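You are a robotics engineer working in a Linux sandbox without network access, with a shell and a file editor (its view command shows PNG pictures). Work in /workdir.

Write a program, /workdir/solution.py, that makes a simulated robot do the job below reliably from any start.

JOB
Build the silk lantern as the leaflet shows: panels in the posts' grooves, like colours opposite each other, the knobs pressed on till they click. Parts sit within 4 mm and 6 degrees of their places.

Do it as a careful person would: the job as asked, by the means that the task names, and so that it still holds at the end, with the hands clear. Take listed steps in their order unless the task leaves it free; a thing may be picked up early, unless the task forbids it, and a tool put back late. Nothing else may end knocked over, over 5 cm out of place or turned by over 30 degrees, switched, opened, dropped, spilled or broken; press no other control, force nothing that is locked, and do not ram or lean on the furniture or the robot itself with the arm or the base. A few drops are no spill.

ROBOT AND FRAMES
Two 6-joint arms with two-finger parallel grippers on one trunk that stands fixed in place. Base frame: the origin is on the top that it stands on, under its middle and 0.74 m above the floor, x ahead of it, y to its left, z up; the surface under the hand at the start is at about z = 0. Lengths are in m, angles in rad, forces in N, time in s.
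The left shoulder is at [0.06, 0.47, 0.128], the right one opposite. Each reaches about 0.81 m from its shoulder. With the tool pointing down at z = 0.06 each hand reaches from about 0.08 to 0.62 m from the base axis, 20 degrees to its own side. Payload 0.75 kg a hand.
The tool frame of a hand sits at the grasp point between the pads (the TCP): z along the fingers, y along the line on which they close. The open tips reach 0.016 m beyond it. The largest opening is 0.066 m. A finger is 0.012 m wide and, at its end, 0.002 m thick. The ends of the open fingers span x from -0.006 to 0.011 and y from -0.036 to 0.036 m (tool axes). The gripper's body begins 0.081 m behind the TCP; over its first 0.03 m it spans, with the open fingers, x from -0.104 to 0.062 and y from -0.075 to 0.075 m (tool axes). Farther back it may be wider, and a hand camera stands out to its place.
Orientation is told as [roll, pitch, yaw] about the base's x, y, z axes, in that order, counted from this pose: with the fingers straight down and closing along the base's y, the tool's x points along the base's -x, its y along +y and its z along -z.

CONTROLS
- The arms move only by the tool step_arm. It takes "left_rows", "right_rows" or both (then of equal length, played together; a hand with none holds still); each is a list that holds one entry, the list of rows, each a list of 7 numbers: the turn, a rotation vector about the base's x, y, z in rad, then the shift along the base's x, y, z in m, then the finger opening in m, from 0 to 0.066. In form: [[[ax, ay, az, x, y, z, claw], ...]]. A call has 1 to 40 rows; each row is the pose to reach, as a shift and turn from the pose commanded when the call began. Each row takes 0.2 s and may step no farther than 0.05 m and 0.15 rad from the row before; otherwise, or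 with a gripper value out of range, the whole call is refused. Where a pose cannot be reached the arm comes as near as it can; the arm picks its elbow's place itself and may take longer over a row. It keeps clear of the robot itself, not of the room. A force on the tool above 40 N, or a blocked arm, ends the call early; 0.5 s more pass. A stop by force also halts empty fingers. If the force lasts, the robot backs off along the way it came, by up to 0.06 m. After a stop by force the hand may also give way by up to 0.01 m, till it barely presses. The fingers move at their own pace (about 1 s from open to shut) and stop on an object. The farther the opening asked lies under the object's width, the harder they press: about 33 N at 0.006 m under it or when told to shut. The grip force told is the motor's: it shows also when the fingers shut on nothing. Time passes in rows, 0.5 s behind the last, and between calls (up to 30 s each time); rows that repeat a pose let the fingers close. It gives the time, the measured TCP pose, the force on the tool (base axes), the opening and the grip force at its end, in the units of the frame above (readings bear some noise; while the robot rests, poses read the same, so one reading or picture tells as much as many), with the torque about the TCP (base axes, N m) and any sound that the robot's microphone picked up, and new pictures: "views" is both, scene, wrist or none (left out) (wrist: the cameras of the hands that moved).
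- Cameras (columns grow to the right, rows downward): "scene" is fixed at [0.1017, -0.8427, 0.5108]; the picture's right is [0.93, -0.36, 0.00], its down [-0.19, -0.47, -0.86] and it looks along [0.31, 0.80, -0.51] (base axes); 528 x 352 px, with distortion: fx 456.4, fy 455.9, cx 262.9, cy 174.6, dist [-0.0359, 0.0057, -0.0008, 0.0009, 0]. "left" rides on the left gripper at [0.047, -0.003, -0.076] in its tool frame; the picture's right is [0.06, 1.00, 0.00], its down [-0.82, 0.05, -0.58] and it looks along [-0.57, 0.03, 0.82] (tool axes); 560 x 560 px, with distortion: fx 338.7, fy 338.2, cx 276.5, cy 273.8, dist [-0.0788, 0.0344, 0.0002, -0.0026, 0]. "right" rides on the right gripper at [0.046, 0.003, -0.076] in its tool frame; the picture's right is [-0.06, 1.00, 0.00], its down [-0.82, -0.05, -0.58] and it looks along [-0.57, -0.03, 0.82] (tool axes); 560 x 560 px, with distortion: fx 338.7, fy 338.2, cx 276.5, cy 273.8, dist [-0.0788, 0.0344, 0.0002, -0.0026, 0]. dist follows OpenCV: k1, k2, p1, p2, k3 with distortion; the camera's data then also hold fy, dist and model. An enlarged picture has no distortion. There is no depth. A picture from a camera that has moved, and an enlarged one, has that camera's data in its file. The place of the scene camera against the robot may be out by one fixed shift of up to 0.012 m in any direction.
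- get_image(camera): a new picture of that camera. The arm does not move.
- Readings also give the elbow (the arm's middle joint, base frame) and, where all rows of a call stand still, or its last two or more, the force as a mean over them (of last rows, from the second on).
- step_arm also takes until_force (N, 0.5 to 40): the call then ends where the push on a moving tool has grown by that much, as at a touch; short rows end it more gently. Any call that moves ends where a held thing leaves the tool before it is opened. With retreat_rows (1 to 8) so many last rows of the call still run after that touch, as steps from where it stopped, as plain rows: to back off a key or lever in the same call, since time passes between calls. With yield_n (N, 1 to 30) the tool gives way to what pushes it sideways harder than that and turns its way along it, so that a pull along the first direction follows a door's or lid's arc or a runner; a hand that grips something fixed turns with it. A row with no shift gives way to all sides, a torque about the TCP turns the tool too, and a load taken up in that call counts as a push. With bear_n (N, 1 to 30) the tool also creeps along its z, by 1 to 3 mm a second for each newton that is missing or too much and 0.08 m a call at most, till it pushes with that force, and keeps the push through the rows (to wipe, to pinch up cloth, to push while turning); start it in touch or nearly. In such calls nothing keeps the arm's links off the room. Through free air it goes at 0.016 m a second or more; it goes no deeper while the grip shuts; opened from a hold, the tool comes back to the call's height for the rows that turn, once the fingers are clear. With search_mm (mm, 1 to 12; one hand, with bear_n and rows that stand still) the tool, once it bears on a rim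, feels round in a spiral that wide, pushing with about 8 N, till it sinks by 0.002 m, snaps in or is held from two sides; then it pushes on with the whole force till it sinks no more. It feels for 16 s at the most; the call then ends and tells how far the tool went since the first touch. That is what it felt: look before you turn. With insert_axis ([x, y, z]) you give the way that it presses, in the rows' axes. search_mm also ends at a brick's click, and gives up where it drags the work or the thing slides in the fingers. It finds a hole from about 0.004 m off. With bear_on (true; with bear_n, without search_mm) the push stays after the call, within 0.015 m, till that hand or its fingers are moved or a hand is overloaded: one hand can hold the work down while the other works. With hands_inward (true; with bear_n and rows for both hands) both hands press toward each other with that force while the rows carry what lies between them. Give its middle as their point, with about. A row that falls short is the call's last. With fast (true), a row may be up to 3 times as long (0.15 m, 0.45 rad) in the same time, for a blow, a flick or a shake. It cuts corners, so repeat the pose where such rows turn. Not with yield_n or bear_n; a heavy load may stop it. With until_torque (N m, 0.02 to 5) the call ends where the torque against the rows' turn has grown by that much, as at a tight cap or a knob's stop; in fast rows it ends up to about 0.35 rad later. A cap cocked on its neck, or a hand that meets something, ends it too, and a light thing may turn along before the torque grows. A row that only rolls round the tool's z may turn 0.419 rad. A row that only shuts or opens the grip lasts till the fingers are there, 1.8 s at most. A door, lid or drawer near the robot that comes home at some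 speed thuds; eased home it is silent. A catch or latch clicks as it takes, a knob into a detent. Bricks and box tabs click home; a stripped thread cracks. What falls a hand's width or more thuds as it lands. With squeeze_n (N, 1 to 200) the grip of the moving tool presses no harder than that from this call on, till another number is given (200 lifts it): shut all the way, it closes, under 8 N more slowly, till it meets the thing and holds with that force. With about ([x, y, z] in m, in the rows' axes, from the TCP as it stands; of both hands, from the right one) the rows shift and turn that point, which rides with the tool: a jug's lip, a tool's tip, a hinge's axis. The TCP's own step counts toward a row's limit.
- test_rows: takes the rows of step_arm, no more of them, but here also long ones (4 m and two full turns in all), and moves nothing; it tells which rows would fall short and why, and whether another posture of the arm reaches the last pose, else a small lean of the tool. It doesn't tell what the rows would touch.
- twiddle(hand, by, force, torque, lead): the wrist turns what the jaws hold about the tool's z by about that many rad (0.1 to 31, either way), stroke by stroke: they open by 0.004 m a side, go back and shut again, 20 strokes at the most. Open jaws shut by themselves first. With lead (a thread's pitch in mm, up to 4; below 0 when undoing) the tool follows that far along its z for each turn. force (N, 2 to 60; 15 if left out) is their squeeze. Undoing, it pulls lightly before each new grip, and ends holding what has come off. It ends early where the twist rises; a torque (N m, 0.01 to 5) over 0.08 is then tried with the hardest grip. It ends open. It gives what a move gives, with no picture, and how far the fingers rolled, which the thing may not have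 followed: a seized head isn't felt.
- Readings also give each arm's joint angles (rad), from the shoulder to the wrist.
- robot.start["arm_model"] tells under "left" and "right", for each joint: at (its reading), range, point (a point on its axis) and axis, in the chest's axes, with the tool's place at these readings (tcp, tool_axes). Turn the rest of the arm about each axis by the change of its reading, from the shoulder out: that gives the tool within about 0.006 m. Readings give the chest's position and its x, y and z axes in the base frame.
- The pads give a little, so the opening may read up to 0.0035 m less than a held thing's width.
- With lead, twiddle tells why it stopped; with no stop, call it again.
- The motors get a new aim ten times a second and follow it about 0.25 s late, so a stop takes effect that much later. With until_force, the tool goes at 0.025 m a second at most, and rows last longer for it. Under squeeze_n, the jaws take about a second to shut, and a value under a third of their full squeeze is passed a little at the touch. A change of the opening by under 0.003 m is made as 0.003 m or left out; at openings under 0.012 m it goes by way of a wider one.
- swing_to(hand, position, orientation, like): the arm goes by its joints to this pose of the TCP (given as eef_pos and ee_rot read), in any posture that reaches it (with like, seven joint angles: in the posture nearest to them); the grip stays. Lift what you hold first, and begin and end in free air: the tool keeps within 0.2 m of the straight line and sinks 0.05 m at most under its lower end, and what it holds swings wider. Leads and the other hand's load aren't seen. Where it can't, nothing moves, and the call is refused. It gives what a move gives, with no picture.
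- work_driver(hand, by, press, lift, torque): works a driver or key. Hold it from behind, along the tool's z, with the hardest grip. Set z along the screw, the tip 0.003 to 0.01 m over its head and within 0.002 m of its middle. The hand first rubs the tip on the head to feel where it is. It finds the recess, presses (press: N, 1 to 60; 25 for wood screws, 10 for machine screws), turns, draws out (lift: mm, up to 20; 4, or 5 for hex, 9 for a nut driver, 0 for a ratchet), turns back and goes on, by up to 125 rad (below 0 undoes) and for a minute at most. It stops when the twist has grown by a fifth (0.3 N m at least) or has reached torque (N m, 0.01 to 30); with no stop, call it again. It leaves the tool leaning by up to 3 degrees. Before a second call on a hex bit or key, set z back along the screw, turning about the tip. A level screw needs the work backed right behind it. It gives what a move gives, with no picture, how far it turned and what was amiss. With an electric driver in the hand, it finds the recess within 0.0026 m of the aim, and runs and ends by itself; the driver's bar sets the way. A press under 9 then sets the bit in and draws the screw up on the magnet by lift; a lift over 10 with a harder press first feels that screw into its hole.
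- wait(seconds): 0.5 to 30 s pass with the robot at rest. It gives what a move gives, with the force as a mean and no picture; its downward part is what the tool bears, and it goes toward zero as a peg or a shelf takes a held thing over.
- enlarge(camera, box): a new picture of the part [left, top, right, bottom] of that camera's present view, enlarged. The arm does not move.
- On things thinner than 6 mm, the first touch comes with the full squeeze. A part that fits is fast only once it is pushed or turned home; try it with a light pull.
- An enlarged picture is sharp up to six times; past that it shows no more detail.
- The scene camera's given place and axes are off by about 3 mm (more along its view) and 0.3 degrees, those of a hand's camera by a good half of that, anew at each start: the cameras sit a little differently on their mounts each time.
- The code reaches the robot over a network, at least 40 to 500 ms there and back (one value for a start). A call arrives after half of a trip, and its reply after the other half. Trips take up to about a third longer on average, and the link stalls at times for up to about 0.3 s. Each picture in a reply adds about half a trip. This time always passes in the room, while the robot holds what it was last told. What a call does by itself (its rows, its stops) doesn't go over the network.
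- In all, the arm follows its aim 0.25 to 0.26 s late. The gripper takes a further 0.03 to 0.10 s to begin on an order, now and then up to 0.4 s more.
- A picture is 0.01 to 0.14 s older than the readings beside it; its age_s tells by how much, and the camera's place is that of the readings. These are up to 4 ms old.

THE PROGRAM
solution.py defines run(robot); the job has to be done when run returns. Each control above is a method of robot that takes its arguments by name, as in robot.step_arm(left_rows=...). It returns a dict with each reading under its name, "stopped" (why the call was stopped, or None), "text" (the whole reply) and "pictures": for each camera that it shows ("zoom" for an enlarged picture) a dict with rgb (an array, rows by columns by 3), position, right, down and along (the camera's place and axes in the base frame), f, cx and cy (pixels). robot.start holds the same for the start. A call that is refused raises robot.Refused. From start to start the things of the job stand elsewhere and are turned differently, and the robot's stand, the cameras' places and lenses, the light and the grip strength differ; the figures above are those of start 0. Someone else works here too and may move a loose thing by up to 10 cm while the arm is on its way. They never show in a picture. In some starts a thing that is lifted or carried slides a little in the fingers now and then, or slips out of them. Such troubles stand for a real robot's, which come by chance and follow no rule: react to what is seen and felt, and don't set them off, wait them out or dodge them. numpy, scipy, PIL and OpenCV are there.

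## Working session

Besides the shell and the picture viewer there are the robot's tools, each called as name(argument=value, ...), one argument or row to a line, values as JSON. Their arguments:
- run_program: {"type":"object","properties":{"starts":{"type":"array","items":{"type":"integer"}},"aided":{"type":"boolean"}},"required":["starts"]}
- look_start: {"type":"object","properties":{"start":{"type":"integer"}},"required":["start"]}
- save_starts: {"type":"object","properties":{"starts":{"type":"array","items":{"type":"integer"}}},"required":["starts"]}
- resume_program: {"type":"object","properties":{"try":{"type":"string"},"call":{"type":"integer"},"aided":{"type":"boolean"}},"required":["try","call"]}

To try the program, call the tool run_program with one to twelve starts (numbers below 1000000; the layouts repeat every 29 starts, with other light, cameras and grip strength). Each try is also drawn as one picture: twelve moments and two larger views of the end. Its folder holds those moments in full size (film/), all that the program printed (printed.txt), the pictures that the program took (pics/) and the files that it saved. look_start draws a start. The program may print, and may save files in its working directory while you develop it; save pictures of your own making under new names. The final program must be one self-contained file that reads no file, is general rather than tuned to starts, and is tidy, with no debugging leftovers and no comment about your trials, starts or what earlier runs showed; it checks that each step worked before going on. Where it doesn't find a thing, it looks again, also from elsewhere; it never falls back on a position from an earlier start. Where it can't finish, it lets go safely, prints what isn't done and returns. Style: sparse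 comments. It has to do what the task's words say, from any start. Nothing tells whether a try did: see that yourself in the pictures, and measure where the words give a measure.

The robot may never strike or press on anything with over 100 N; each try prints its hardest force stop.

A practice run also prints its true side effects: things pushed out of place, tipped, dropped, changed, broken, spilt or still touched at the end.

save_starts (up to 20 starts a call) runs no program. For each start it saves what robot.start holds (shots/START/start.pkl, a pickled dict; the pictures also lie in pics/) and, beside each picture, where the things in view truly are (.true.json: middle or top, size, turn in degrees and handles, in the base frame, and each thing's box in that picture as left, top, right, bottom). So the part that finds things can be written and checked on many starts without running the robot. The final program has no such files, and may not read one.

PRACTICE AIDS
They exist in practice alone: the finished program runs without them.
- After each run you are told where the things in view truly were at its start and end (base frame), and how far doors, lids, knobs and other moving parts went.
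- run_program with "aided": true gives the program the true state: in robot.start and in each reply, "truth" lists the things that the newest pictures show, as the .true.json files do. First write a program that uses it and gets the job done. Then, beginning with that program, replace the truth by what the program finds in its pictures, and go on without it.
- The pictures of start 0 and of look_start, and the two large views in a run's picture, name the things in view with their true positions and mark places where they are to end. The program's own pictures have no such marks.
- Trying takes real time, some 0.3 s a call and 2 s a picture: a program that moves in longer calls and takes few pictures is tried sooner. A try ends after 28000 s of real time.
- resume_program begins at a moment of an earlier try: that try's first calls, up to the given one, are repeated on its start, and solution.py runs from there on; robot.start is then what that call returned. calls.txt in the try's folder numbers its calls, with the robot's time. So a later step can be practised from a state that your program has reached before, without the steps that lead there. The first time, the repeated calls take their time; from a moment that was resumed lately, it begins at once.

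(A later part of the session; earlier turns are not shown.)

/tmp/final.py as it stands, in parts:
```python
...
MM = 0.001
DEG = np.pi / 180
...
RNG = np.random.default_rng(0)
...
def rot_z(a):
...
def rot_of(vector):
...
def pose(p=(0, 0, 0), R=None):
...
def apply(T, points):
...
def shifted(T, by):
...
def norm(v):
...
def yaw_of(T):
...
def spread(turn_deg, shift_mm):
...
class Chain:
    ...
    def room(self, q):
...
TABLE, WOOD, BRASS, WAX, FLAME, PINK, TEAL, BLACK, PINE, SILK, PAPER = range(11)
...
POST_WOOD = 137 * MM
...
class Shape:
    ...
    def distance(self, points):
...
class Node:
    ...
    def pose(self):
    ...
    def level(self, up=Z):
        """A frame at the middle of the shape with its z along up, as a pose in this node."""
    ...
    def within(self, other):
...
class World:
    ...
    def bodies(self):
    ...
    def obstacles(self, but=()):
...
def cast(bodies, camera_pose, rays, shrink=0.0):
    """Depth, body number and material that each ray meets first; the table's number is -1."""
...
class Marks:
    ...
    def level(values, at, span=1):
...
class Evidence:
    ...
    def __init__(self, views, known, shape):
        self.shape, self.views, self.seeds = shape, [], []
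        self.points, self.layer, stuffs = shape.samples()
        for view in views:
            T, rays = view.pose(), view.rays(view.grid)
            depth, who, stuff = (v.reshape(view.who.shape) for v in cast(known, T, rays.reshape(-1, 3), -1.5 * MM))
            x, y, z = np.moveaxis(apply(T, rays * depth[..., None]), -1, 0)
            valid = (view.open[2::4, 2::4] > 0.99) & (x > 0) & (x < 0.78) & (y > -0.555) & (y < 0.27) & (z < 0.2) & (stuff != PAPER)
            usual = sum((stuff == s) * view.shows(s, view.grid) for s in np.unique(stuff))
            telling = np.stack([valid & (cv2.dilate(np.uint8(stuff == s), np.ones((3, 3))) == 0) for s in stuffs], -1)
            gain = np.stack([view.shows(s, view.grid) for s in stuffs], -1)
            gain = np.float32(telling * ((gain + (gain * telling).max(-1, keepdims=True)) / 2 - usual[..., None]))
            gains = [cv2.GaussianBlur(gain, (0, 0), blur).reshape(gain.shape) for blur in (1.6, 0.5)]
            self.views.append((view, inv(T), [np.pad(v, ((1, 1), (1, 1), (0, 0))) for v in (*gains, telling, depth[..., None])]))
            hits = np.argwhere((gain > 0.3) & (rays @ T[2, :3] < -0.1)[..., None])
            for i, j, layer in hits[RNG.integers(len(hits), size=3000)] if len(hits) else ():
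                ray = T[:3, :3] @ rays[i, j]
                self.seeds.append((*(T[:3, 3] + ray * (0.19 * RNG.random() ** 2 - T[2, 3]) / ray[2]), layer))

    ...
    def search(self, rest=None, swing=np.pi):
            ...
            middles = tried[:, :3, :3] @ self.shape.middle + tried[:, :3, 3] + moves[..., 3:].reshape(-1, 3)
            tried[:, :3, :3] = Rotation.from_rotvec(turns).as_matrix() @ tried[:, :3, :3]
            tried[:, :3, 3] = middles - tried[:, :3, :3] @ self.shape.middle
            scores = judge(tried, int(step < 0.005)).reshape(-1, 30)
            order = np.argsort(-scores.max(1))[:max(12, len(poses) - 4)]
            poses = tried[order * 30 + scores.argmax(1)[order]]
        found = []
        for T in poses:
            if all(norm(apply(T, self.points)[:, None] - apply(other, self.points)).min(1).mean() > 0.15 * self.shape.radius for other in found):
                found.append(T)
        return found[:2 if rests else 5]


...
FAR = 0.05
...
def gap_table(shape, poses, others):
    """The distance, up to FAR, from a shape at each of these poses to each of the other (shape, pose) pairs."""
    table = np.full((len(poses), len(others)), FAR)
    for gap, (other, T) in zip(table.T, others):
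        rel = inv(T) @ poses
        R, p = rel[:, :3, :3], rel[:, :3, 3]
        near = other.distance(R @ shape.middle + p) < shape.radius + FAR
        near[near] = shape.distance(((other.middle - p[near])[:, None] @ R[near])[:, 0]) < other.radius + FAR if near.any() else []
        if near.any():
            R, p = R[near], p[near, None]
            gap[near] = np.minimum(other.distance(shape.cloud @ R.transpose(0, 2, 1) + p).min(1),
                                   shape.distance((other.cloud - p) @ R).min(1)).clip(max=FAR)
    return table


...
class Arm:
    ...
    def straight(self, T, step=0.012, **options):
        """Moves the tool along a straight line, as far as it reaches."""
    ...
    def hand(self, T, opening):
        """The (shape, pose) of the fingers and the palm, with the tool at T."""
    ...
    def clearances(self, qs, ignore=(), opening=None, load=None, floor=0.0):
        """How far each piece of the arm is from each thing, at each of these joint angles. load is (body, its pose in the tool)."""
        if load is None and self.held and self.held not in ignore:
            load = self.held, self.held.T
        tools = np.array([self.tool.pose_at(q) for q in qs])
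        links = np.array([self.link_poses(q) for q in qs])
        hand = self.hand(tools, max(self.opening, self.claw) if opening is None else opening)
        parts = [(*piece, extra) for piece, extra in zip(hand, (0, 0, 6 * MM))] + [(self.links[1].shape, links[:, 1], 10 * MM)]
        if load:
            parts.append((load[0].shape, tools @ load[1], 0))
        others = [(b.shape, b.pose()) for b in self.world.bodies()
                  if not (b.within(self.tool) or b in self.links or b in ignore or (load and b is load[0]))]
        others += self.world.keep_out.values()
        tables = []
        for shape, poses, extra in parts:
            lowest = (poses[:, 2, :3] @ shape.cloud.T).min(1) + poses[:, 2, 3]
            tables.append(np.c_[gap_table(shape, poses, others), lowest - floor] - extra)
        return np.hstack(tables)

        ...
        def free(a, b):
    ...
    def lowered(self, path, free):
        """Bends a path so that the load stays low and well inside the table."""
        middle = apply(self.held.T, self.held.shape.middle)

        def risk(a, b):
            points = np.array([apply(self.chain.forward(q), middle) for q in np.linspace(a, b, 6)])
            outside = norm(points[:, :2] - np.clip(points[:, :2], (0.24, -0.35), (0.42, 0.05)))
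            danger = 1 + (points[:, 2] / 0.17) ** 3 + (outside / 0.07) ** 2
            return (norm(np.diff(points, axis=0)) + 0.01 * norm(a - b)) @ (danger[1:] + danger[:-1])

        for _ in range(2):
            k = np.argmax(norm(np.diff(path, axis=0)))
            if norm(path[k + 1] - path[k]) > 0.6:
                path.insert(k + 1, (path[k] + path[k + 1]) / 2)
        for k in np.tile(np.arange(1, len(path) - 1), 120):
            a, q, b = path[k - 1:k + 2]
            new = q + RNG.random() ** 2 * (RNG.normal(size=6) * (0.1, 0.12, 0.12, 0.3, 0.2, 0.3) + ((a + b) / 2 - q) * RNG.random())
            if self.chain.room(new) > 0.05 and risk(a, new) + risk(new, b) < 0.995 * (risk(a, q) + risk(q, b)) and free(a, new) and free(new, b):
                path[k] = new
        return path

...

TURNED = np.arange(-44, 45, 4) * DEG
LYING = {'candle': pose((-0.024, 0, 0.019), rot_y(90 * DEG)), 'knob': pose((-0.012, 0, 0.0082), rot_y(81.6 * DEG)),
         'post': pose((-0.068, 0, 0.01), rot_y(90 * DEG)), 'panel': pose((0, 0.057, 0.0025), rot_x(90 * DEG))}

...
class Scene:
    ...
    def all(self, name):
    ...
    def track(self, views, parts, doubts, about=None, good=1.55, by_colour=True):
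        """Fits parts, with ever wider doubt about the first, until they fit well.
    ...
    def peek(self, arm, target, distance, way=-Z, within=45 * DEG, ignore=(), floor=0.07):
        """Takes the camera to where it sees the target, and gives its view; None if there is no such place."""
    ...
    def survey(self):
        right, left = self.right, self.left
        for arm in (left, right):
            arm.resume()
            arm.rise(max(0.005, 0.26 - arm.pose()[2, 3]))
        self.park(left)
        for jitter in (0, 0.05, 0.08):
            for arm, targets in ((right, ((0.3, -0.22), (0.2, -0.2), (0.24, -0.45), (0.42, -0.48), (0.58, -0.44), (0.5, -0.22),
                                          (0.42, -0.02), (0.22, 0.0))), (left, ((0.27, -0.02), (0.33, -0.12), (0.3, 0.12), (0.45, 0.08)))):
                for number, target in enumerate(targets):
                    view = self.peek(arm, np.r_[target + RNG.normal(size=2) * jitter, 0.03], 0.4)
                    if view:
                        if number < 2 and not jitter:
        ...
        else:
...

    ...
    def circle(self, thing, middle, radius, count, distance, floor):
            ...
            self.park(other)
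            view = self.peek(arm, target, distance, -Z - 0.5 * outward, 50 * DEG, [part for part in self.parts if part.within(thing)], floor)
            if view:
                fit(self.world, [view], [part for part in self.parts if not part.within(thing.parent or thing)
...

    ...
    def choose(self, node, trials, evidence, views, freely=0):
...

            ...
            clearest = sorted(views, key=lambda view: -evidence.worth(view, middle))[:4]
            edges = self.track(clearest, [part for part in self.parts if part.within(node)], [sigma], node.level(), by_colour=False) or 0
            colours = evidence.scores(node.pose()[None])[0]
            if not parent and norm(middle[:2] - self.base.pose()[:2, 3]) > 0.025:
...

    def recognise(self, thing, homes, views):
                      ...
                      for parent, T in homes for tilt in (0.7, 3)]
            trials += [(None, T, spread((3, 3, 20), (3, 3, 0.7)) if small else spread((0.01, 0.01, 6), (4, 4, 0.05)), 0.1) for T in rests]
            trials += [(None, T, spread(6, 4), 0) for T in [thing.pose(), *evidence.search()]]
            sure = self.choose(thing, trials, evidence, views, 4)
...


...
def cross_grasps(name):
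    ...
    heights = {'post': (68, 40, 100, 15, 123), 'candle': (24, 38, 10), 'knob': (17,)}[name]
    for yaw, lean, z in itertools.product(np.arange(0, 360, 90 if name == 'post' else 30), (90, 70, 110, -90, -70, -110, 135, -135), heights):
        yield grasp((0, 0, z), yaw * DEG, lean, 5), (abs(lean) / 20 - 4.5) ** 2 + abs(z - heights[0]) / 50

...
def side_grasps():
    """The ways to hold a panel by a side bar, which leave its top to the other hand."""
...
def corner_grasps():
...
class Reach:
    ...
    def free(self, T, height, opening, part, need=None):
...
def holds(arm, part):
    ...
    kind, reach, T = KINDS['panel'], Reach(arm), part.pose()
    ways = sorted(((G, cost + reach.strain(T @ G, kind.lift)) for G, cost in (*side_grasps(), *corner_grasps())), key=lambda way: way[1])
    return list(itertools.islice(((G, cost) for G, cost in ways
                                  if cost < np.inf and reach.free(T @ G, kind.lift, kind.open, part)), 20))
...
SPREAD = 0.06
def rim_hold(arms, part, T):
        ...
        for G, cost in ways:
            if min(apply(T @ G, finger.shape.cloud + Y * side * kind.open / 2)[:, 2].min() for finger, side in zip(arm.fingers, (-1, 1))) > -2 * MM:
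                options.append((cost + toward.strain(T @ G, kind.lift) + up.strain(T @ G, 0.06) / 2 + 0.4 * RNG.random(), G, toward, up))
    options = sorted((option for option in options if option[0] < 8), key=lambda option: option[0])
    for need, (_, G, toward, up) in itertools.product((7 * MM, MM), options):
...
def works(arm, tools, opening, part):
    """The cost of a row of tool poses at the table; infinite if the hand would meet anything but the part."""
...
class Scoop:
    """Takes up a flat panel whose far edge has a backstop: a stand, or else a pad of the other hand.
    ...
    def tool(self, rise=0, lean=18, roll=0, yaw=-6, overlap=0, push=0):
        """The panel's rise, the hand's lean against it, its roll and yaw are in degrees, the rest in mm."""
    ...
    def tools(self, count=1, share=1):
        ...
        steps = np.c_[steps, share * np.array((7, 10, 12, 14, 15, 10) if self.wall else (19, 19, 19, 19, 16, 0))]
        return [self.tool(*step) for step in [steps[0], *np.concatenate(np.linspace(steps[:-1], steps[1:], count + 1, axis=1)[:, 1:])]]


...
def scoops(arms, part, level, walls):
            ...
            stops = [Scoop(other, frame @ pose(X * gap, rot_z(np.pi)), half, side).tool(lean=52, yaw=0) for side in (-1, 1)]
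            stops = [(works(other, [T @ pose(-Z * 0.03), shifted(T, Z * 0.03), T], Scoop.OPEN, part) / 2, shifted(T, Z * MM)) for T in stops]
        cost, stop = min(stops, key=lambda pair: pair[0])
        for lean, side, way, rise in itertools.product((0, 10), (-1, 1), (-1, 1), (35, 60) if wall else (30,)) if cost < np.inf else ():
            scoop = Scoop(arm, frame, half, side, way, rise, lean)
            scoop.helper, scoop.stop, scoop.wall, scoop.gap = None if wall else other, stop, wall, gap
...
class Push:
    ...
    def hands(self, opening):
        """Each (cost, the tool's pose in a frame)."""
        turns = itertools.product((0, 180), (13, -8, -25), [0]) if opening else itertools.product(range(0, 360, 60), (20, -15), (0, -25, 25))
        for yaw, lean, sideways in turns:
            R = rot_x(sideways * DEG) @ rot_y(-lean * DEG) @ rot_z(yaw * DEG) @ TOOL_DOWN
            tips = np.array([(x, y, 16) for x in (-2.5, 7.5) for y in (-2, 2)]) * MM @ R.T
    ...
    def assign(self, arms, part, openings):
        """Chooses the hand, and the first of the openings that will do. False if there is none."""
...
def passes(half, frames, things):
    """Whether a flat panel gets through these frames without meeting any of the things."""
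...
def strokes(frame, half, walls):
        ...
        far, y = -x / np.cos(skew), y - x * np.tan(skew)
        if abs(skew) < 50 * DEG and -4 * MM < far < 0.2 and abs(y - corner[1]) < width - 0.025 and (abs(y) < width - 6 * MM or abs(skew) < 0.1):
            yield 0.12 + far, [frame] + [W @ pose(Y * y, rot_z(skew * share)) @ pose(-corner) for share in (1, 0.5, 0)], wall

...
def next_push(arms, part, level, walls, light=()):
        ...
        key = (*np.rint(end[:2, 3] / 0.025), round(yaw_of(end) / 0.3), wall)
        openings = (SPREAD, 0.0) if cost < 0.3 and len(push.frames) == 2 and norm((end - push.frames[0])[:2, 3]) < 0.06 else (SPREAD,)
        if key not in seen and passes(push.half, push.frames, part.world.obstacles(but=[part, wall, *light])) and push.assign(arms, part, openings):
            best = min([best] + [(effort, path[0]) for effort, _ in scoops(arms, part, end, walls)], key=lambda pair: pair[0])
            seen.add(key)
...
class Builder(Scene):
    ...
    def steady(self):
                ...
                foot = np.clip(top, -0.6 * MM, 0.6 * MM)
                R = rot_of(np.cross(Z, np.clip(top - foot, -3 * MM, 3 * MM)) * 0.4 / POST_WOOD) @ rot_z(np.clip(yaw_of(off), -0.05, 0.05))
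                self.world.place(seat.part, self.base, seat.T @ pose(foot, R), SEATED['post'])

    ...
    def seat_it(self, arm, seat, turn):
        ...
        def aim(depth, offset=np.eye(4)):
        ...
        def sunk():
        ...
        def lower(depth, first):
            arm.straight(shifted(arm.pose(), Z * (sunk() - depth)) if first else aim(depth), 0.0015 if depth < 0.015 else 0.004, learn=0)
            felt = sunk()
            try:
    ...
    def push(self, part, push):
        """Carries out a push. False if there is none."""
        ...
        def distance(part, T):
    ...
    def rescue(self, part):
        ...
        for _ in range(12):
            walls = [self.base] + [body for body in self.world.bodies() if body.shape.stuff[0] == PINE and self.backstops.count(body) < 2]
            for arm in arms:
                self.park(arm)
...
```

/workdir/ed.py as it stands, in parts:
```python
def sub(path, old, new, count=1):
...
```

```bash
cd /workdir && cat > e.py <<'EOF'
from ed import *
sub('p2', """            depth, who, stuff = (v.reshape(view.who.shape) for v in cast(known""", """            depth, _, stuff = (v.reshape(view.who.shape) for v in cast(known""")
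sub('p2', """            valid = (view.open[2::4, 2::4] > 0.99) & (x > 0) & (x < 0.78) & (y > -0.555) & (y < 0.27) & (z < 0.2) & (stuff != PAPER)
""", """            on_top = (x > 0) & (x < 0.78) & (y > -0.555) & (y < 0.27) & (z < 0.2)
            valid = (view.open[2::4, 2::4] > 0.99) & on_top & (stuff != PAPER)
""")
sub('p2', """            if all(norm(apply(T, self.points)[:, None] - apply(other, self.points)).min(1).mean() > 0.15 * self.shape.radius for other in found):
""", """            offsets = [norm(apply(T, self.points)[:, None] - apply(other, self.points)).min(1).mean() for other in found]
            if min(offsets, default=1) > 0.15 * self.shape.radius:
""")
sub('p3', """        near[near] = shape.distance(((other.middle - p[near])[:, None] @ R[near])[:, 0]) < other.radius + FAR if near.any() else []
""", """        if near.any():
            near[near] = shape.distance(((other.middle - p[near])[:, None] @ R[near])[:, 0]) < other.radius + FAR
""")
sub('p3', '''"""How far each piece of the arm is from each thing, at each of these joint angles. load is (body, its pose in the tool)."""''',
 '''"""How far each piece of the arm is from each thing at these joint angles. load is (body, its pose in the tool)."""''')
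sub('p3', """            new = q + RNG.random() ** 2 * (RNG.normal(size=6) * (0.1, 0.12, 0.12, 0.3, 0.2, 0.3) + ((a + b) / 2 - q) * RNG.random())
            if self.chain.room(new) > 0.05 and risk(a, new) + risk(new, b) < 0.995 * (risk(a, q) + risk(q, b)) and free(a, new) and free(new, b):
""", """            size, wobble = RNG.random() ** 2, RNG.normal(size=6) * (0.1, 0.12, 0.12, 0.3, 0.2, 0.3)
            new = q + size * (wobble + ((a + b) / 2 - q) * RNG.random())
            if (self.chain.room(new) > 0.05 and risk(a, new) + risk(new, b) < 0.995 * (risk(a, q) + risk(q, b))
                    and free(a, new) and free(new, b)):
""")
sub('p4', """        for jitter in (0, 0.05, 0.08):
            for arm, targets in ((right, ((0.3, -0.22), (0.2, -0.2), (0.24, -0.45), (0.42, -0.48), (0.58, -0.44), (0.5, -0.22),
                                          (0.42, -0.02), (0.22, 0.0))), (left, ((0.27, -0.02), (0.33, -0.12), (0.3, 0.12), (0.45, 0.08)))):
                for number, target in enumerate(targets):
""", """        for jitter in (0, 0.05, 0.08):
            for arm in (right, left):
                for number, target in enumerate(SWEEP[arm.side]):
""")
sub('p4', """
TURNED = np.arange(-44, 45, 4) * DEG
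""", """SWEEP = {'right': ((0.3, -0.22), (0.2, -0.2), (0.24, -0.45), (0.42, -0.48), (0.58, -0.44), (0.5, -0.22), (0.42, -0.02), (0.22, 0)),
         'left': ((0.27, -0.02), (0.33, -0.12), (0.3, 0.12), (0.45, 0.08))}
TURNED = np.arange(-44, 45, 4) * DEG
""".replace("(0.5, -0.22), (0.42, -0.02), (0.22, 0)),","(0.5, -0.22),\n                   (0.42, -0.02), (0.22, 0.0)),"))
sub('p4', """            view = self.peek(arm, target, distance, -Z - 0.5 * outward, 50 * DEG, [part for part in self.parts if part.within(thing)], floor)
""", """            own = [part for part in self.parts if part.within(thing)]
            view = self.peek(arm, target, distance, -Z - 0.5 * outward, 50 * DEG, own, floor)
""")
sub('p4', """            edges = self.track(clearest, [part for part in self.parts if part.within(node)], [sigma], node.level(), by_colour=False) or 0
""", """            own = [part for part in self.parts if part.within(node)]
            edges = self.track(clearest, own, [sigma], node.level(), by_colour=False) or 0
""")
sub('p4', """            trials += [(None, T, spread((3, 3, 20), (3, 3, 0.7)) if small else spread((0.01, 0.01, 6), (4, 4, 0.05)), 0.1) for T in rests]
""", """            resting = spread((3, 3, 20), (3, 3, 0.7)) if small else spread((0.01, 0.01, 6), (4, 4, 0.05))
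            trials += [(None, T, resting, 0.1) for T in rests]
""")
sub('p5', """    for yaw, lean, z in itertools.product(np.arange(0, 360, 90 if name == 'post' else 30), (90, 70, 110, -90, -70, -110, 135, -135), heights):
""", """    yaws = np.arange(0, 360, 90 if name == 'post' else 30)
    for yaw, lean, z in itertools.product(yaws, (90, 70, 110, -90, -70, -110, 135, -135), heights):
""")
sub('p5', """    ways = sorted(((G, cost + reach.strain(T @ G, kind.lift)) for G, cost in (*side_grasps(), *corner_grasps())), key=lambda way: way[1])
""", """    ways = [(G, cost + reach.strain(T @ G, kind.lift)) for G, cost in (*side_grasps(), *corner_grasps())]
    ways.sort(key=lambda way: way[1])
""")
sub('p5', """            if min(apply(T @ G, finger.shape.cloud + Y * side * kind.open / 2)[:, 2].min() for finger, side in zip(arm.fingers, (-1, 1))) > -2 * MM:
                options.append((cost + toward.strain(T @ G, kind.lift) + up.strain(T @ G, 0.06) / 2 + 0.4 * RNG.random(), G, toward, up))
""", """            if min(apply(F, finger.cloud)[:, 2].min() for finger, F in arm.hand(T @ G, kind.open)[:2]) > -2 * MM:
                strain = toward.strain(T @ G, kind.lift) + up.strain(T @ G, 0.06) / 2
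                options.append((cost + strain + 0.4 * RNG.random(), G, toward, up))
""")
sub('p5', """        return [self.tool(*step) for step in [steps[0], *np.concatenate(np.linspace(steps[:-1], steps[1:], count + 1, axis=1)[:, 1:])]]
""", """        between = np.concatenate(np.linspace(steps[:-1], steps[1:], count + 1, axis=1)[:, 1:])
        return [self.tool(*step) for step in [steps[0], *between]]
""")
sub('p5', """            stops = [(works(other, [T @ pose(-Z * 0.03), shifted(T, Z * 0.03), T], Scoop.OPEN, part) / 2, shifted(T, Z * MM)) for T in stops]
""", """            stops = [(works(other, [T @ pose(-Z * 0.03), shifted(T, Z * 0.03), T], Scoop.OPEN, part) / 2, shifted(T, Z * MM))
                     for T in stops]
""")
sub('p5', """        for lean, side, way, rise in itertools.product((0, 10), (-1, 1), (-1, 1), (35, 60) if wall else (30,)) if cost < np.inf else ():
""", """        if cost == np.inf:
            continue
        for lean, side, way, rise in itertools.product((0, 10), (-1, 1), (-1, 1), (35, 60) if wall else (30,)):
""")
sub('p5', """        turns = itertools.product((0, 180), (13, -8, -25), [0]) if opening else itertools.product(range(0, 360, 60), (20, -15), (0, -25, 25))
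        for yaw, lean, sideways in turns:
""", """        turns = ((0, 180), (13, -8, -25), [0]) if opening else (range(0, 360, 60), (20, -15), (0, -25, 25))
        for yaw, lean, sideways in itertools.product(*turns):
""")
sub('p5', """        if abs(skew) < 50 * DEG and -4 * MM < far < 0.2 and abs(y - corner[1]) < width - 0.025 and (abs(y) < width - 6 * MM or abs(skew) < 0.1):
""", """        meets = abs(y - corner[1]) < width - 0.025 and (abs(y) < width - 6 * MM or abs(skew) < 0.1)
        if meets and abs(skew) < 50 * DEG and -4 * MM < far < 0.2:
""")
sub('p5', """        openings = (SPREAD, 0.0) if cost < 0.3 and len(push.frames) == 2 and norm((end - push.frames[0])[:2, 3]) < 0.06 else (SPREAD,)
        if key not in seen and passes(push.half, push.frames, part.world.obstacles(but=[part, wall, *light])) and push.assign(arms, part, openings):
""", """        short = cost < 0.3 and len(push.frames) == 2 and norm((end - push.frames[0])[:2, 3]) < 0.06
        if (key not in seen and passes(push.half, push.frames, part.world.obstacles(but=[part, wall, *light]))
                and push.assign(arms, part, (SPREAD, 0.0) if short else (SPREAD,))):
""")
sub('p6', """                R = rot_of(np.cross(Z, np.clip(top - foot, -3 * MM, 3 * MM)) * 0.4 / POST_WOOD) @ rot_z(np.clip(yaw_of(off), -0.05, 0.05))
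""", """                lean = np.cross(Z, np.clip(top - foot, -3 * MM, 3 * MM)) * 0.4 / POST_WOOD
                R = rot_of(lean) @ rot_z(np.clip(yaw_of(off), -0.05, 0.05))
""")
sub('p6', """            arm.straight(shifted(arm.pose(), Z * (sunk() - depth)) if first else aim(depth), 0.0015 if depth < 0.015 else 0.004, learn=0)
""", """            goal = shifted(arm.pose(), Z * (sunk() - depth)) if first else aim(depth)
            arm.straight(goal, 0.0015 if depth < 0.015 else 0.004, learn=0)
""")
sub('p6', """            walls = [self.base] + [body for body in self.world.bodies() if body.shape.stuff[0] == PINE and self.backstops.count(body) < 2]
""", """            stands = [body for body in self.world.bodies() if body.shape.stuff[0] == PINE]
            walls = [self.base] + [stand for stand in stands if self.backstops.count(stand) < 2]
""")
EOF
python e.py && sed -n 340,372p src/p5_grasps.py && python clean.py /tmp/final.py && ./mk.sh
```

```text
def wall_gap(frame, half, walls):
    """The wall that lies squarely ahead of a flat panel and how far off, or None and the gap to leave for a hand."""
    ahead = np.arange(-4, 16) * MM
    points = np.array([apply(frame, np.outer(half + ahead, X) + (0, y, 3 * MM)) for y in (-0.02, 0.02)])
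    for wall in walls:
        inside = wall.shape.distance(apply(inv(wall.pose()), points)) < 0
        if inside[:, -1].all() and np.ptp(inside.argmax(1)) <= 5:
            return wall, ahead[inside.argmax(1)].mean()
    return None, 3 * MM


def scoops(arms, part, level, walls):
    """Each (cost, way) to scoop up a panel that lies flat at this level pose."""
    for (frame, half), (arm, other) in itertools.product(sides(level), (arms, arms[::-1])):
        (wall, gap), stops = wall_gap(frame, half, walls), [(0, None)]
        if not wall:
            stops = [Scoop(other, frame @ pose(X * gap, rot_z(np.pi)), half, side).tool(lean=52, yaw=0) for side in (-1, 1)]
            stops = [(works(other, [T @ pose(-Z * 0.03), shifted(T, Z * 0.03), T], Scoop.OPEN, part) / 2, shifted(T, Z * MM))
                     for T in stops]
        cost, stop = min(stops, key=lambda pair: pair[0])
        if cost == np.inf:
            continue
        for lean, side, way, rise in itertools.product((0, 10), (-1, 1), (-1, 1), (35, 60) if wall else (30,)):
            scoop = Scoop(arm, frame, half, side, way, rise, lean)
            scoop.helper, scoop.stop, scoop.wall, scoop.gap = None if wall else other, stop, wall, gap
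            tools = [shifted(scoop.start(), Z * 0.04), scoop.start(), *scoop.tools()]
            with other.imagine(other.q if stop is None else other.tool.joints_for(stop), Scoop.OPEN):
                total = cost + works(arm, tools + [shifted(tools[-1], Z * 0.06)], Scoop.OPEN, part)
            if total < np.inf:
                yield total, scoop


class Push:
unused local search score
undefined set() lines 2947 long 1 134
```

run_program(
  starts=[156,157,158,159,160,161],
)

```text
start 156: the program ran to its end; ended at 964 s after 618 calls; force stops 0; side effects: none; picture: runs/058_start156/film.png
truly, at the start (base frame, m): lantern base middle [0.237, -0.251, 0.015], turned -80.0 degrees; battery candle middle [0.426, -0.233, 0.033], turned 103.0 degrees; grooved post middle [0.464, -0.351, 0.088], turned -93.0 degrees; grooved post middle [0.461, -0.411, 0.088], turned -3.0 degrees; grooved post middle [0.521, -0.414, 0.088], turned -93.0 degrees; grooved post middle [0.524, -0.354, 0.088], turned 177.0 degrees; pink silk panel middle [0.464, 0.03, 0.065], turned 5.0 degrees; teal silk panel middle [0.467, -0.011, 0.065], turned 5.0 degrees; pink silk panel middle [0.475, -0.108, 0.065], turned 5.0 degrees; teal silk panel middle [0.471, -0.057, 0.065], turned 5.0 degrees; lantern frame middle [0.263, -0.05, 0.006], turned -83.0 degrees; brass knob middle [0.519, -0.492, 0.013], turned -134.0 degrees; brass knob middle [0.482, -0.284, 0.013], turned 28.0 degrees; brass knob middle [0.37, -0.097, 0.013], turned -91.0 degrees; brass knob middle [0.253, -0.462, 0.013], turned -112.0 degrees; panel holder middle [0.469, -0.037, 0.014], turned -85.0 degrees
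truly, at the end (base frame, m): lantern base middle [0.237, -0.251, 0.015], turned -80.0 degrees; battery candle middle [0.237, -0.251, 0.041], turned 129.0 degrees; grooved post middle [0.175, -0.207, 0.088], turned -80.0 degrees; grooved post middle [0.193, -0.313, 0.088], turned 10.0 degrees; grooved post middle [0.281, -0.189, 0.088], turned -170.0 degrees; grooved post middle [0.3, -0.295, 0.088], turned 100.0 degrees; pink silk panel middle [0.228, -0.198, 0.087], turned -171.0 degrees; teal silk panel middle [0.291, -0.242, 0.087], turned -80.0 degrees; pink silk panel middle [0.247, -0.304, 0.087], turned 10.0 degrees; teal silk panel middle [0.184, -0.26, 0.087], turned 100.0 degrees; lantern frame middle [0.237, -0.251, 0.151], turned -80.0 degrees; brass knob middle [0.175, -0.207, 0.17], turned -65.0 degrees; brass knob middle [0.281, -0.189, 0.17], turned 56.0 degrees; brass knob middle [0.194, -0.313, 0.17], turned -80.0 degrees; brass knob middle [0.3, -0.295, 0.17], turned -72.0 degrees; leaf collar middle [0.26, 0.435, 0.011], turned -60.0 degrees

start 157: the program ran to its end; ended at 1195 s after 651 calls; force stops 0; side effects: none; picture: runs/058_start157/film.png
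truly, at the start (base frame, m): lantern base middle [0.21, -0.138, 0.015], turned -73.0 degrees; battery candle middle [0.508, -0.202, 0.033], turned -128.0 degrees; grooved post middle [0.409, -0.408, 0.088], turned -63.0 degrees; grooved post middle [0.437, -0.461, 0.088], turned 27.0 degrees; grooved post middle [0.49, -0.434, 0.088], turned -63.0 degrees; grooved post middle [0.462, -0.38, 0.088], turned -153.0 degrees; pink silk panel middle [0.491, 0.131, 0.065], turned -7.0 degrees; teal silk panel middle [0.486, 0.09, 0.065], turned -7.0 degrees; pink silk panel middle [0.475, -0.006, 0.065], turned -7.0 degrees; teal silk panel middle [0.481, 0.044, 0.065], turned -7.0 degrees; lantern frame middle [0.262, 0.129, 0.006], turned -13.0 degrees; brass knob middle [0.285, -0.286, 0.013], turned -57.0 degrees; brass knob middle [0.255, -0.53, 0.013], turned 41.0 degrees; brass knob middle [0.154, -0.358, 0.013], turned -48.0 degrees; brass knob middle [0.386, -0.035, 0.013], turned 101.0 degrees; stepped block middle [0.365, 0.55, 0.027], turned -90.0 degrees
truly, at the end (base frame, m): lantern base middle [0.21, -0.138, 0.015], turned -73.0 degrees; battery candle middle [0.211, -0.137, 0.041], turned -104.0 degrees; grooved post middle [0.174, -0.205, 0.088], turned 17.0 degrees; grooved post middle [0.277, -0.174, 0.088], turned 107.0 degrees; grooved post middle [0.246, -0.07, 0.088], turned -163.0 degrees; grooved post middle [0.143, -0.101, 0.088], turned -73.0 degrees; pink silk panel middle [0.262, -0.122, 0.087], turned -73.0 degrees; teal silk panel middle [0.194, -0.086, 0.087], turned -163.0 degrees; pink silk panel middle [0.158, -0.154, 0.087], turned -73.0 degrees; teal silk panel middle [0.225, -0.19, 0.087], turned -163.0 degrees; lantern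 frame middle [0.21, -0.138, 0.151], turned 17.0 degrees; brass knob middle [0.143, -0.101, 0.17], turned -6.0 degrees; brass knob middle [0.277, -0.174, 0.17], turned 105.0 degrees; brass knob middle [0.173, -0.205, 0.17], turned -28.0 degrees; brass knob middle [0.246, -0.07, 0.17], turned 106.0 degrees; leaf collar middle [0.26, 0.435, 0.011], turned -60.0 degrees

start 158: the program ran to its end; ended at 1180 s after 666 calls; force stops 0; side effects: none; picture: runs/058_start158/film.png
truly, at the start (base frame, m): lantern base middle [0.324, -0.206, 0.015], turned 31.0 degrees; battery candle middle [0.494, -0.165, 0.033], turned 66.0 degrees; grooved post middle [0.449, -0.402, 0.088], turned -96.0 degrees; grooved post middle [0.442, -0.461, 0.088], turned -6.0 degrees; grooved post middle [0.502, -0.468, 0.088], turned -96.0 degrees; grooved post middle [0.508, -0.408, 0.088], turned 174.0 degrees; pink silk panel middle [0.475, 0.12, 0.065], turned 1.0 degrees; teal silk panel middle [0.476, 0.078, 0.065], turned 1.0 degrees; pink silk panel middle [0.478, -0.018, 0.065], turned 1.0 degrees; teal silk panel middle [0.477, 0.032, 0.065], turned 1.0 degrees; lantern frame middle [0.224, 0.055, 0.006], turned -53.0 degrees; brass knob middle [0.38, -0.498, 0.013], turned -152.0 degrees; brass knob middle [0.234, -0.357, 0.013], turned 70.0 degrees; stepped block middle [0.365, 0.55, 0.027], turned -90.0 degrees; small pink petal cup middle [0.485, 0.55, 0.014], turned -40.0 degrees; small orange petal cup middle [0.48, 0.65, 0.014], turned -90.0 degrees
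truly, at the end (base frame, m): lantern base middle [0.324, -0.205, 0.015], turned 31.0 degrees; battery candle middle [0.325, -0.206, 0.041], turned 70.0 degrees; grooved post middle [0.25, -0.187, 0.088], turned -59.0 degrees; grooved post middle [0.306, -0.28, 0.088], turned 31.0 degrees; grooved post middle [0.343, -0.131, 0.088], turned -149.0 degrees; grooved post middle [0.399, -0.224, 0.088], turned 121.0 degrees; pink silk panel middle [0.296, -0.159, 0.087], turned -149.0 degrees; teal silk panel middle [0.371, -0.178, 0.087], turned -59.0 degrees; pink silk panel middle [0.353, -0.252, 0.087], turned -149.0 degrees; teal silk panel middle [0.279, -0.234, 0.087], turned 121.0 degrees; lantern frame middle [0.324, -0.205, 0.151], turned -59.0 degrees; brass knob middle [0.399, -0.224, 0.17], turned -120.0 degrees; brass knob middle [0.343, -0.131, 0.17], turned 134.0 degrees; brass knob middle [0.25, -0.187, 0.17], turned 176.0 degrees; brass knob middle [0.306, -0.28, 0.17], turned -59.0 degrees; stepped block middle [0.365, 0.55, 0.027], turned -90.0 degrees

start 159: the program ran to its end; ended at 1328 s after 690 calls; force stops 0; side effects: none; picture: runs/058_start159/film.png
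truly, at the start (base frame, m): lantern base middle [0.315, -0.22, 0.015], turned -80.0 degrees; battery candle middle [0.22, -0.362, 0.033], turned -32.0 degrees; grooved post middle [0.457, -0.375, 0.088], turned -102.0 degrees; grooved post middle [0.445, -0.434, 0.088], turned -12.0 degrees; grooved post middle [0.503, -0.446, 0.088], turned -102.0 degrees; grooved post middle [0.516, -0.388, 0.088], turned 168.0 degrees; pink silk panel middle [0.471, 0.113, 0.065], turned -2.0 degrees; teal silk panel middle [0.47, 0.071, 0.065], turned -2.0 degrees; pink silk panel middle [0.467, -0.025, 0.065], turned -2.0 degrees; teal silk panel middle [0.469, 0.025, 0.065], turned -2.0 degrees; lantern frame middle [0.169, 0.012, 0.006], turned 81.0 degrees; brass knob middle [0.455, -0.256, 0.013], turned -125.0 degrees; brass knob middle [0.376, -0.476, 0.013], turned -71.0 degrees; brass knob middle [0.195, -0.442, 0.013], turned -24.0 degrees; brass knob middle [0.254, -0.467, 0.013], turned 81.0 degrees; poppy stem middle [0.5, 0.357, 0.075], turned -90.0 degrees
truly, at the end (base frame, m): lantern base middle [0.315, -0.22, 0.015], turned -80.0 degrees; battery candle middle [0.315, -0.22, 0.041], turned -27.0 degrees; grooved post middle [0.252, -0.176, 0.088], turned -80.0 degrees; grooved post middle [0.272, -0.283, 0.088], turned 10.0 degrees; grooved post middle [0.359, -0.157, 0.088], turned -170.0 degrees; grooved post middle [0.378, -0.263, 0.088], turned 100.0 degrees; pink silk panel middle [0.305, -0.166, 0.087], turned -170.0 degrees; teal silk panel middle [0.369, -0.21, 0.087], turned -79.0 degrees; pink silk panel middle [0.325, -0.273, 0.087], turned -170.0 degrees; teal silk panel middle [0.262, -0.229, 0.087], turned -79.0 degrees; lantern frame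 middle [0.315, -0.219, 0.151], turned 10.0 degrees; brass knob middle [0.359, -0.157, 0.17], turned -59.0 degrees; brass knob middle [0.378, -0.263, 0.17], turned -32.0 degrees; brass knob middle [0.272, -0.283, 0.17], turned 0.0 degrees; brass knob middle [0.252, -0.176, 0.17], turned 137.0 degrees; leaf collar middle [0.26, 0.435, 0.011], turned -60.0 degrees

start 160: the program ran to its end; ended at 1221 s after 707 calls; force stops 0; side effects: none; picture: runs/058_start160/film.png
truly, at the start (base frame, m): lantern base middle [0.25, -0.173, 0.015], turned 96.0 degrees; battery candle middle [0.413, -0.301, 0.033], turned -59.0 degrees; grooved post middle [0.308, -0.391, 0.088], turned -70.0 degrees; grooved post middle [0.328, -0.448, 0.088], turned 20.0 degrees; grooved post middle [0.385, -0.427, 0.088], turned -70.0 degrees; grooved post middle [0.364, -0.371, 0.088], turned -160.0 degrees; pink silk panel middle [0.471, 0.091, 0.065], turned 2.0 degrees; teal silk panel middle [0.472, 0.05, 0.065], turned 2.0 degrees; pink silk panel middle [0.476, -0.047, 0.065], turned 2.0 degrees; teal silk panel middle [0.474, 0.004, 0.065], turned 2.0 degrees; lantern frame middle [0.246, 0.038, 0.006], turned 162.0 degrees; brass knob middle [0.41, -0.234, 0.013], turned -146.0 degrees; brass knob middle [0.234, -0.423, 0.013], turned -147.0 degrees; brass knob middle [0.131, -0.228, 0.013], turned 111.0 degrees; brass knob middle [0.441, -0.122, 0.013], turned 70.0 degrees; poppy stem middle [0.5, 0.357, 0.075], turned -90.0 degrees
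truly, at the end (base frame, m): lantern base middle [0.251, -0.173, 0.015], turned 96.0 degrees; battery candle middle [0.251, -0.172, 0.041], turned -49.0 degrees; grooved post middle [0.203, -0.232, 0.088], turned 6.0 degrees; grooved post middle [0.31, -0.221, 0.088], turned 96.0 degrees; grooved post middle [0.299, -0.113, 0.088], turned -174.0 degrees; grooved post middle [0.191, -0.125, 0.088], turned -84.0 degrees; pink silk panel middle [0.305, -0.167, 0.087], turned -84.0 degrees; teal silk panel middle [0.245, -0.12, 0.087], turned -174.0 degrees; pink silk panel middle [0.197, -0.179, 0.087], turned 96.0 degrees; teal silk panel middle [0.257, -0.227, 0.087], turned -174.0 degrees; lantern frame middle [0.25, -0.172, 0.151], turned -174.0 degrees; brass knob middle [0.191, -0.125, 0.17], turned -95.0 degrees; brass knob middle [0.202, -0.233, 0.17], turned -95.0 degrees; brass knob middle [0.31, -0.221, 0.17], turned -31.0 degrees; brass knob middle [0.299, -0.113, 0.17], turned 92.0 degrees; leaf collar middle [0.26, 0.435, 0.011], turned -60.0 degrees

start 161: the program ran to its end; ended at 1632 s after 779 calls; force stops 0; side effects: none; picture: runs/058_start161/film.png
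truly, at the start (base frame, m): lantern base middle [0.183, -0.209, 0.015], turned -78.0 degrees; battery candle middle [0.4, -0.289, 0.033], turned 144.0 degrees; grooved post middle [0.405, -0.412, 0.088], turned -85.0 degrees; grooved post middle [0.41, -0.471, 0.088], turned 5.0 degrees; grooved post middle [0.47, -0.466, 0.088], turned -85.0 degrees; grooved post middle [0.464, -0.406, 0.088], turned -175.0 degrees; pink silk panel middle [0.431, 0.139, 0.065], turned -13.0 degrees; teal silk panel middle [0.422, 0.099, 0.065], turned -13.0 degrees; pink silk panel middle [0.4, 0.005, 0.065], turned -13.0 degrees; teal silk panel middle [0.411, 0.054, 0.065], turned -13.0 degrees; lantern frame middle [0.25, 0.066, 0.006], turned -179.0 degrees; brass knob middle [0.522, -0.421, 0.013], turned -12.0 degrees; brass knob middle [0.507, -0.273, 0.013], turned -153.0 degrees; brass knob middle [0.344, -0.114, 0.013], turned 158.0 degrees; brass knob middle [0.307, -0.47, 0.013], turned 106.0 degrees; poppy stem middle [0.5, 0.357, 0.075], turned -90.0 degrees
truly, at the end (base frame, m): lantern base middle [0.184, -0.209, 0.015], turned -78.0 degrees; battery candle middle [0.184, -0.209, 0.041], turned 167.0 degrees; grooved post middle [0.142, -0.273, 0.088], turned 12.0 degrees; grooved post middle [0.248, -0.25, 0.088], turned 102.0 degrees; grooved post middle [0.225, -0.145, 0.088], turned -168.0 degrees; grooved post middle [0.119, -0.168, 0.088], turned -78.0 degrees; pink silk panel middle [0.236, -0.198, 0.087], turned -78.0 degrees; teal silk panel middle [0.172, -0.157, 0.087], turned -168.0 degrees; pink silk panel middle [0.131, -0.219, 0.087], turned -78.0 degrees; teal silk panel middle [0.195, -0.262, 0.087], turned -168.0 degrees; lantern frame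 middle [0.184, -0.209, 0.151], turned -168.0 degrees; brass knob middle [0.224, -0.145, 0.17], turned 37.0 degrees; brass knob middle [0.143, -0.273, 0.17], turned -140.0 degrees; brass knob middle [0.248, -0.25, 0.17], turned 142.0 degrees; brass knob middle [0.119, -0.168, 0.17], turned -179.0 degrees; stepped block middle [0.365, 0.55, 0.027], turned -90.0 degrees
Setback: the knob slipped out of the hand
Setback: the knob rests another way up
```

```bash
cd /workdir && python sm.py 058; cat scen.py; ls runs/058_start161
```

```text
058_start156 ca. po. po.. po. po. pa. pa. paH. paH. fr.. kn. kn. kn. kn. 618/t964
058_start157 <35 aside False frame right [0.14 0.09] [0.00 0.00 -1.> ca. po. po. po. po. paH. paH. paH. paH. fr. kn. kn. kn. kn. 651/t1195
058_start158 ca. po. po.. po. po. paH. paH. paH. paH. fr. kn. kn. kn. kn. 666/t1180
058_start159 ca. po. po.. po. po... paH. paH. paH. paH. fr. kn. kn. kn. kn.. 690/t1328
058_start160 ca. po. po. po. po. pa. paH. paH.. paH. fr. kn. kn. kn. kn. 707/t1221
058_start161 ca. po. po. po. po. paH. paH. paH. paH. fr. kn. kn. kn <589 stopped in row 6 (right hand): t> <590 the knob slipped out of the hand> <600 found knob 1.69 [506.76 -457.47 12.18] 177.71> <604 found knob 1.60 [506.13 -456.86 12.25] 179.74> kn <605 push right 0.00 [506.13 -456.86] [509.96 -407.01]> <629 found knob 1.57 [500.75 -413.56 11.32] 1.31> <633 found knob 1.49 [500.81 -414.18 11.00] 5.41> <633 aside False knob right [0.44 -0.23] [-0.12 -0.07 -> <652 found knob 1.72 [446.52 -232.76 12.55] 179.83> <652 the knob rests another way up> kn <656 aside True knob right [0.36 -0.23] [-0.00 -0.50 0.> <677 found knob 1.75 [360.91 -234.97 9.57] 78.94> <681 found knob 1.66 [360.84 -235.34 9.06] 78.87> <682 aside True knob right [0.33 -0.43] [0.94 -0.00 0.3> <696 aside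 False knob right [0.25 0.07] [0.67 0.00 -0.7>. kn. 779/t1632


# ---- dev scenario: lets go of parts in mid travel
_P={'D':{'panel':1.0},'E':{'candle':1,'post':.5,'frame':1,'knob':.5},'G':{'candle':.5,'post':.25,'panel':.5,'frame':.5,'knob':.25}}[SCEN]; _due={}; _go={}
_send,_travel=Arm.send,Arm.travel
def travel(self,goal):
    p=self.held
    if 'R' not in _st: _st['R']=np.random.default_rng(int(abs(self.robot.start['right_eef_pos'][0])*1e4))
    R=_st['R']
    if p is not None and not any(a.held is p for a in (_st['b'].left,_st['b'].right) if a is not self):
        if p not in _due: _due[p]=(R.integers(1,3) if self.side=='left' else 1)*(R.random()<_P.get(p.name,0))
        _due[p]-=1
        if _due[p]==0: _go[self]=1
    return _travel(self,goal)
def send(self,commands,**o):
    if _go.pop(self,0):
        p=self.held; commands=self.spaced(commands); k=_st['R'].integers(1,len(commands)+1)
        _send(self,commands[:k],**o); say('note','DROP',p.name,self.side,apply(p.pose(),p.shape.middle)*1000)
        for c in (min(.066,self.opening+.008),0.): self.note(self.robot.step_arm(**{self.side+'_rows':[[[0,0,0,0,0,0,c]]*3]}))
        self.check_grip(); return _send(self,commands[k:],**o) if k<len(commands) else True
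    return _send(self,commands,**o)
Arm.send,Arm.travel=send,travel
_build=Builder.build
def build(self):
    _st['b']=self; _build(self)
Builder.build=build
calls.txt
film
film.png
log.pkl
pics
printed.txt
say.txt
solution.py
```

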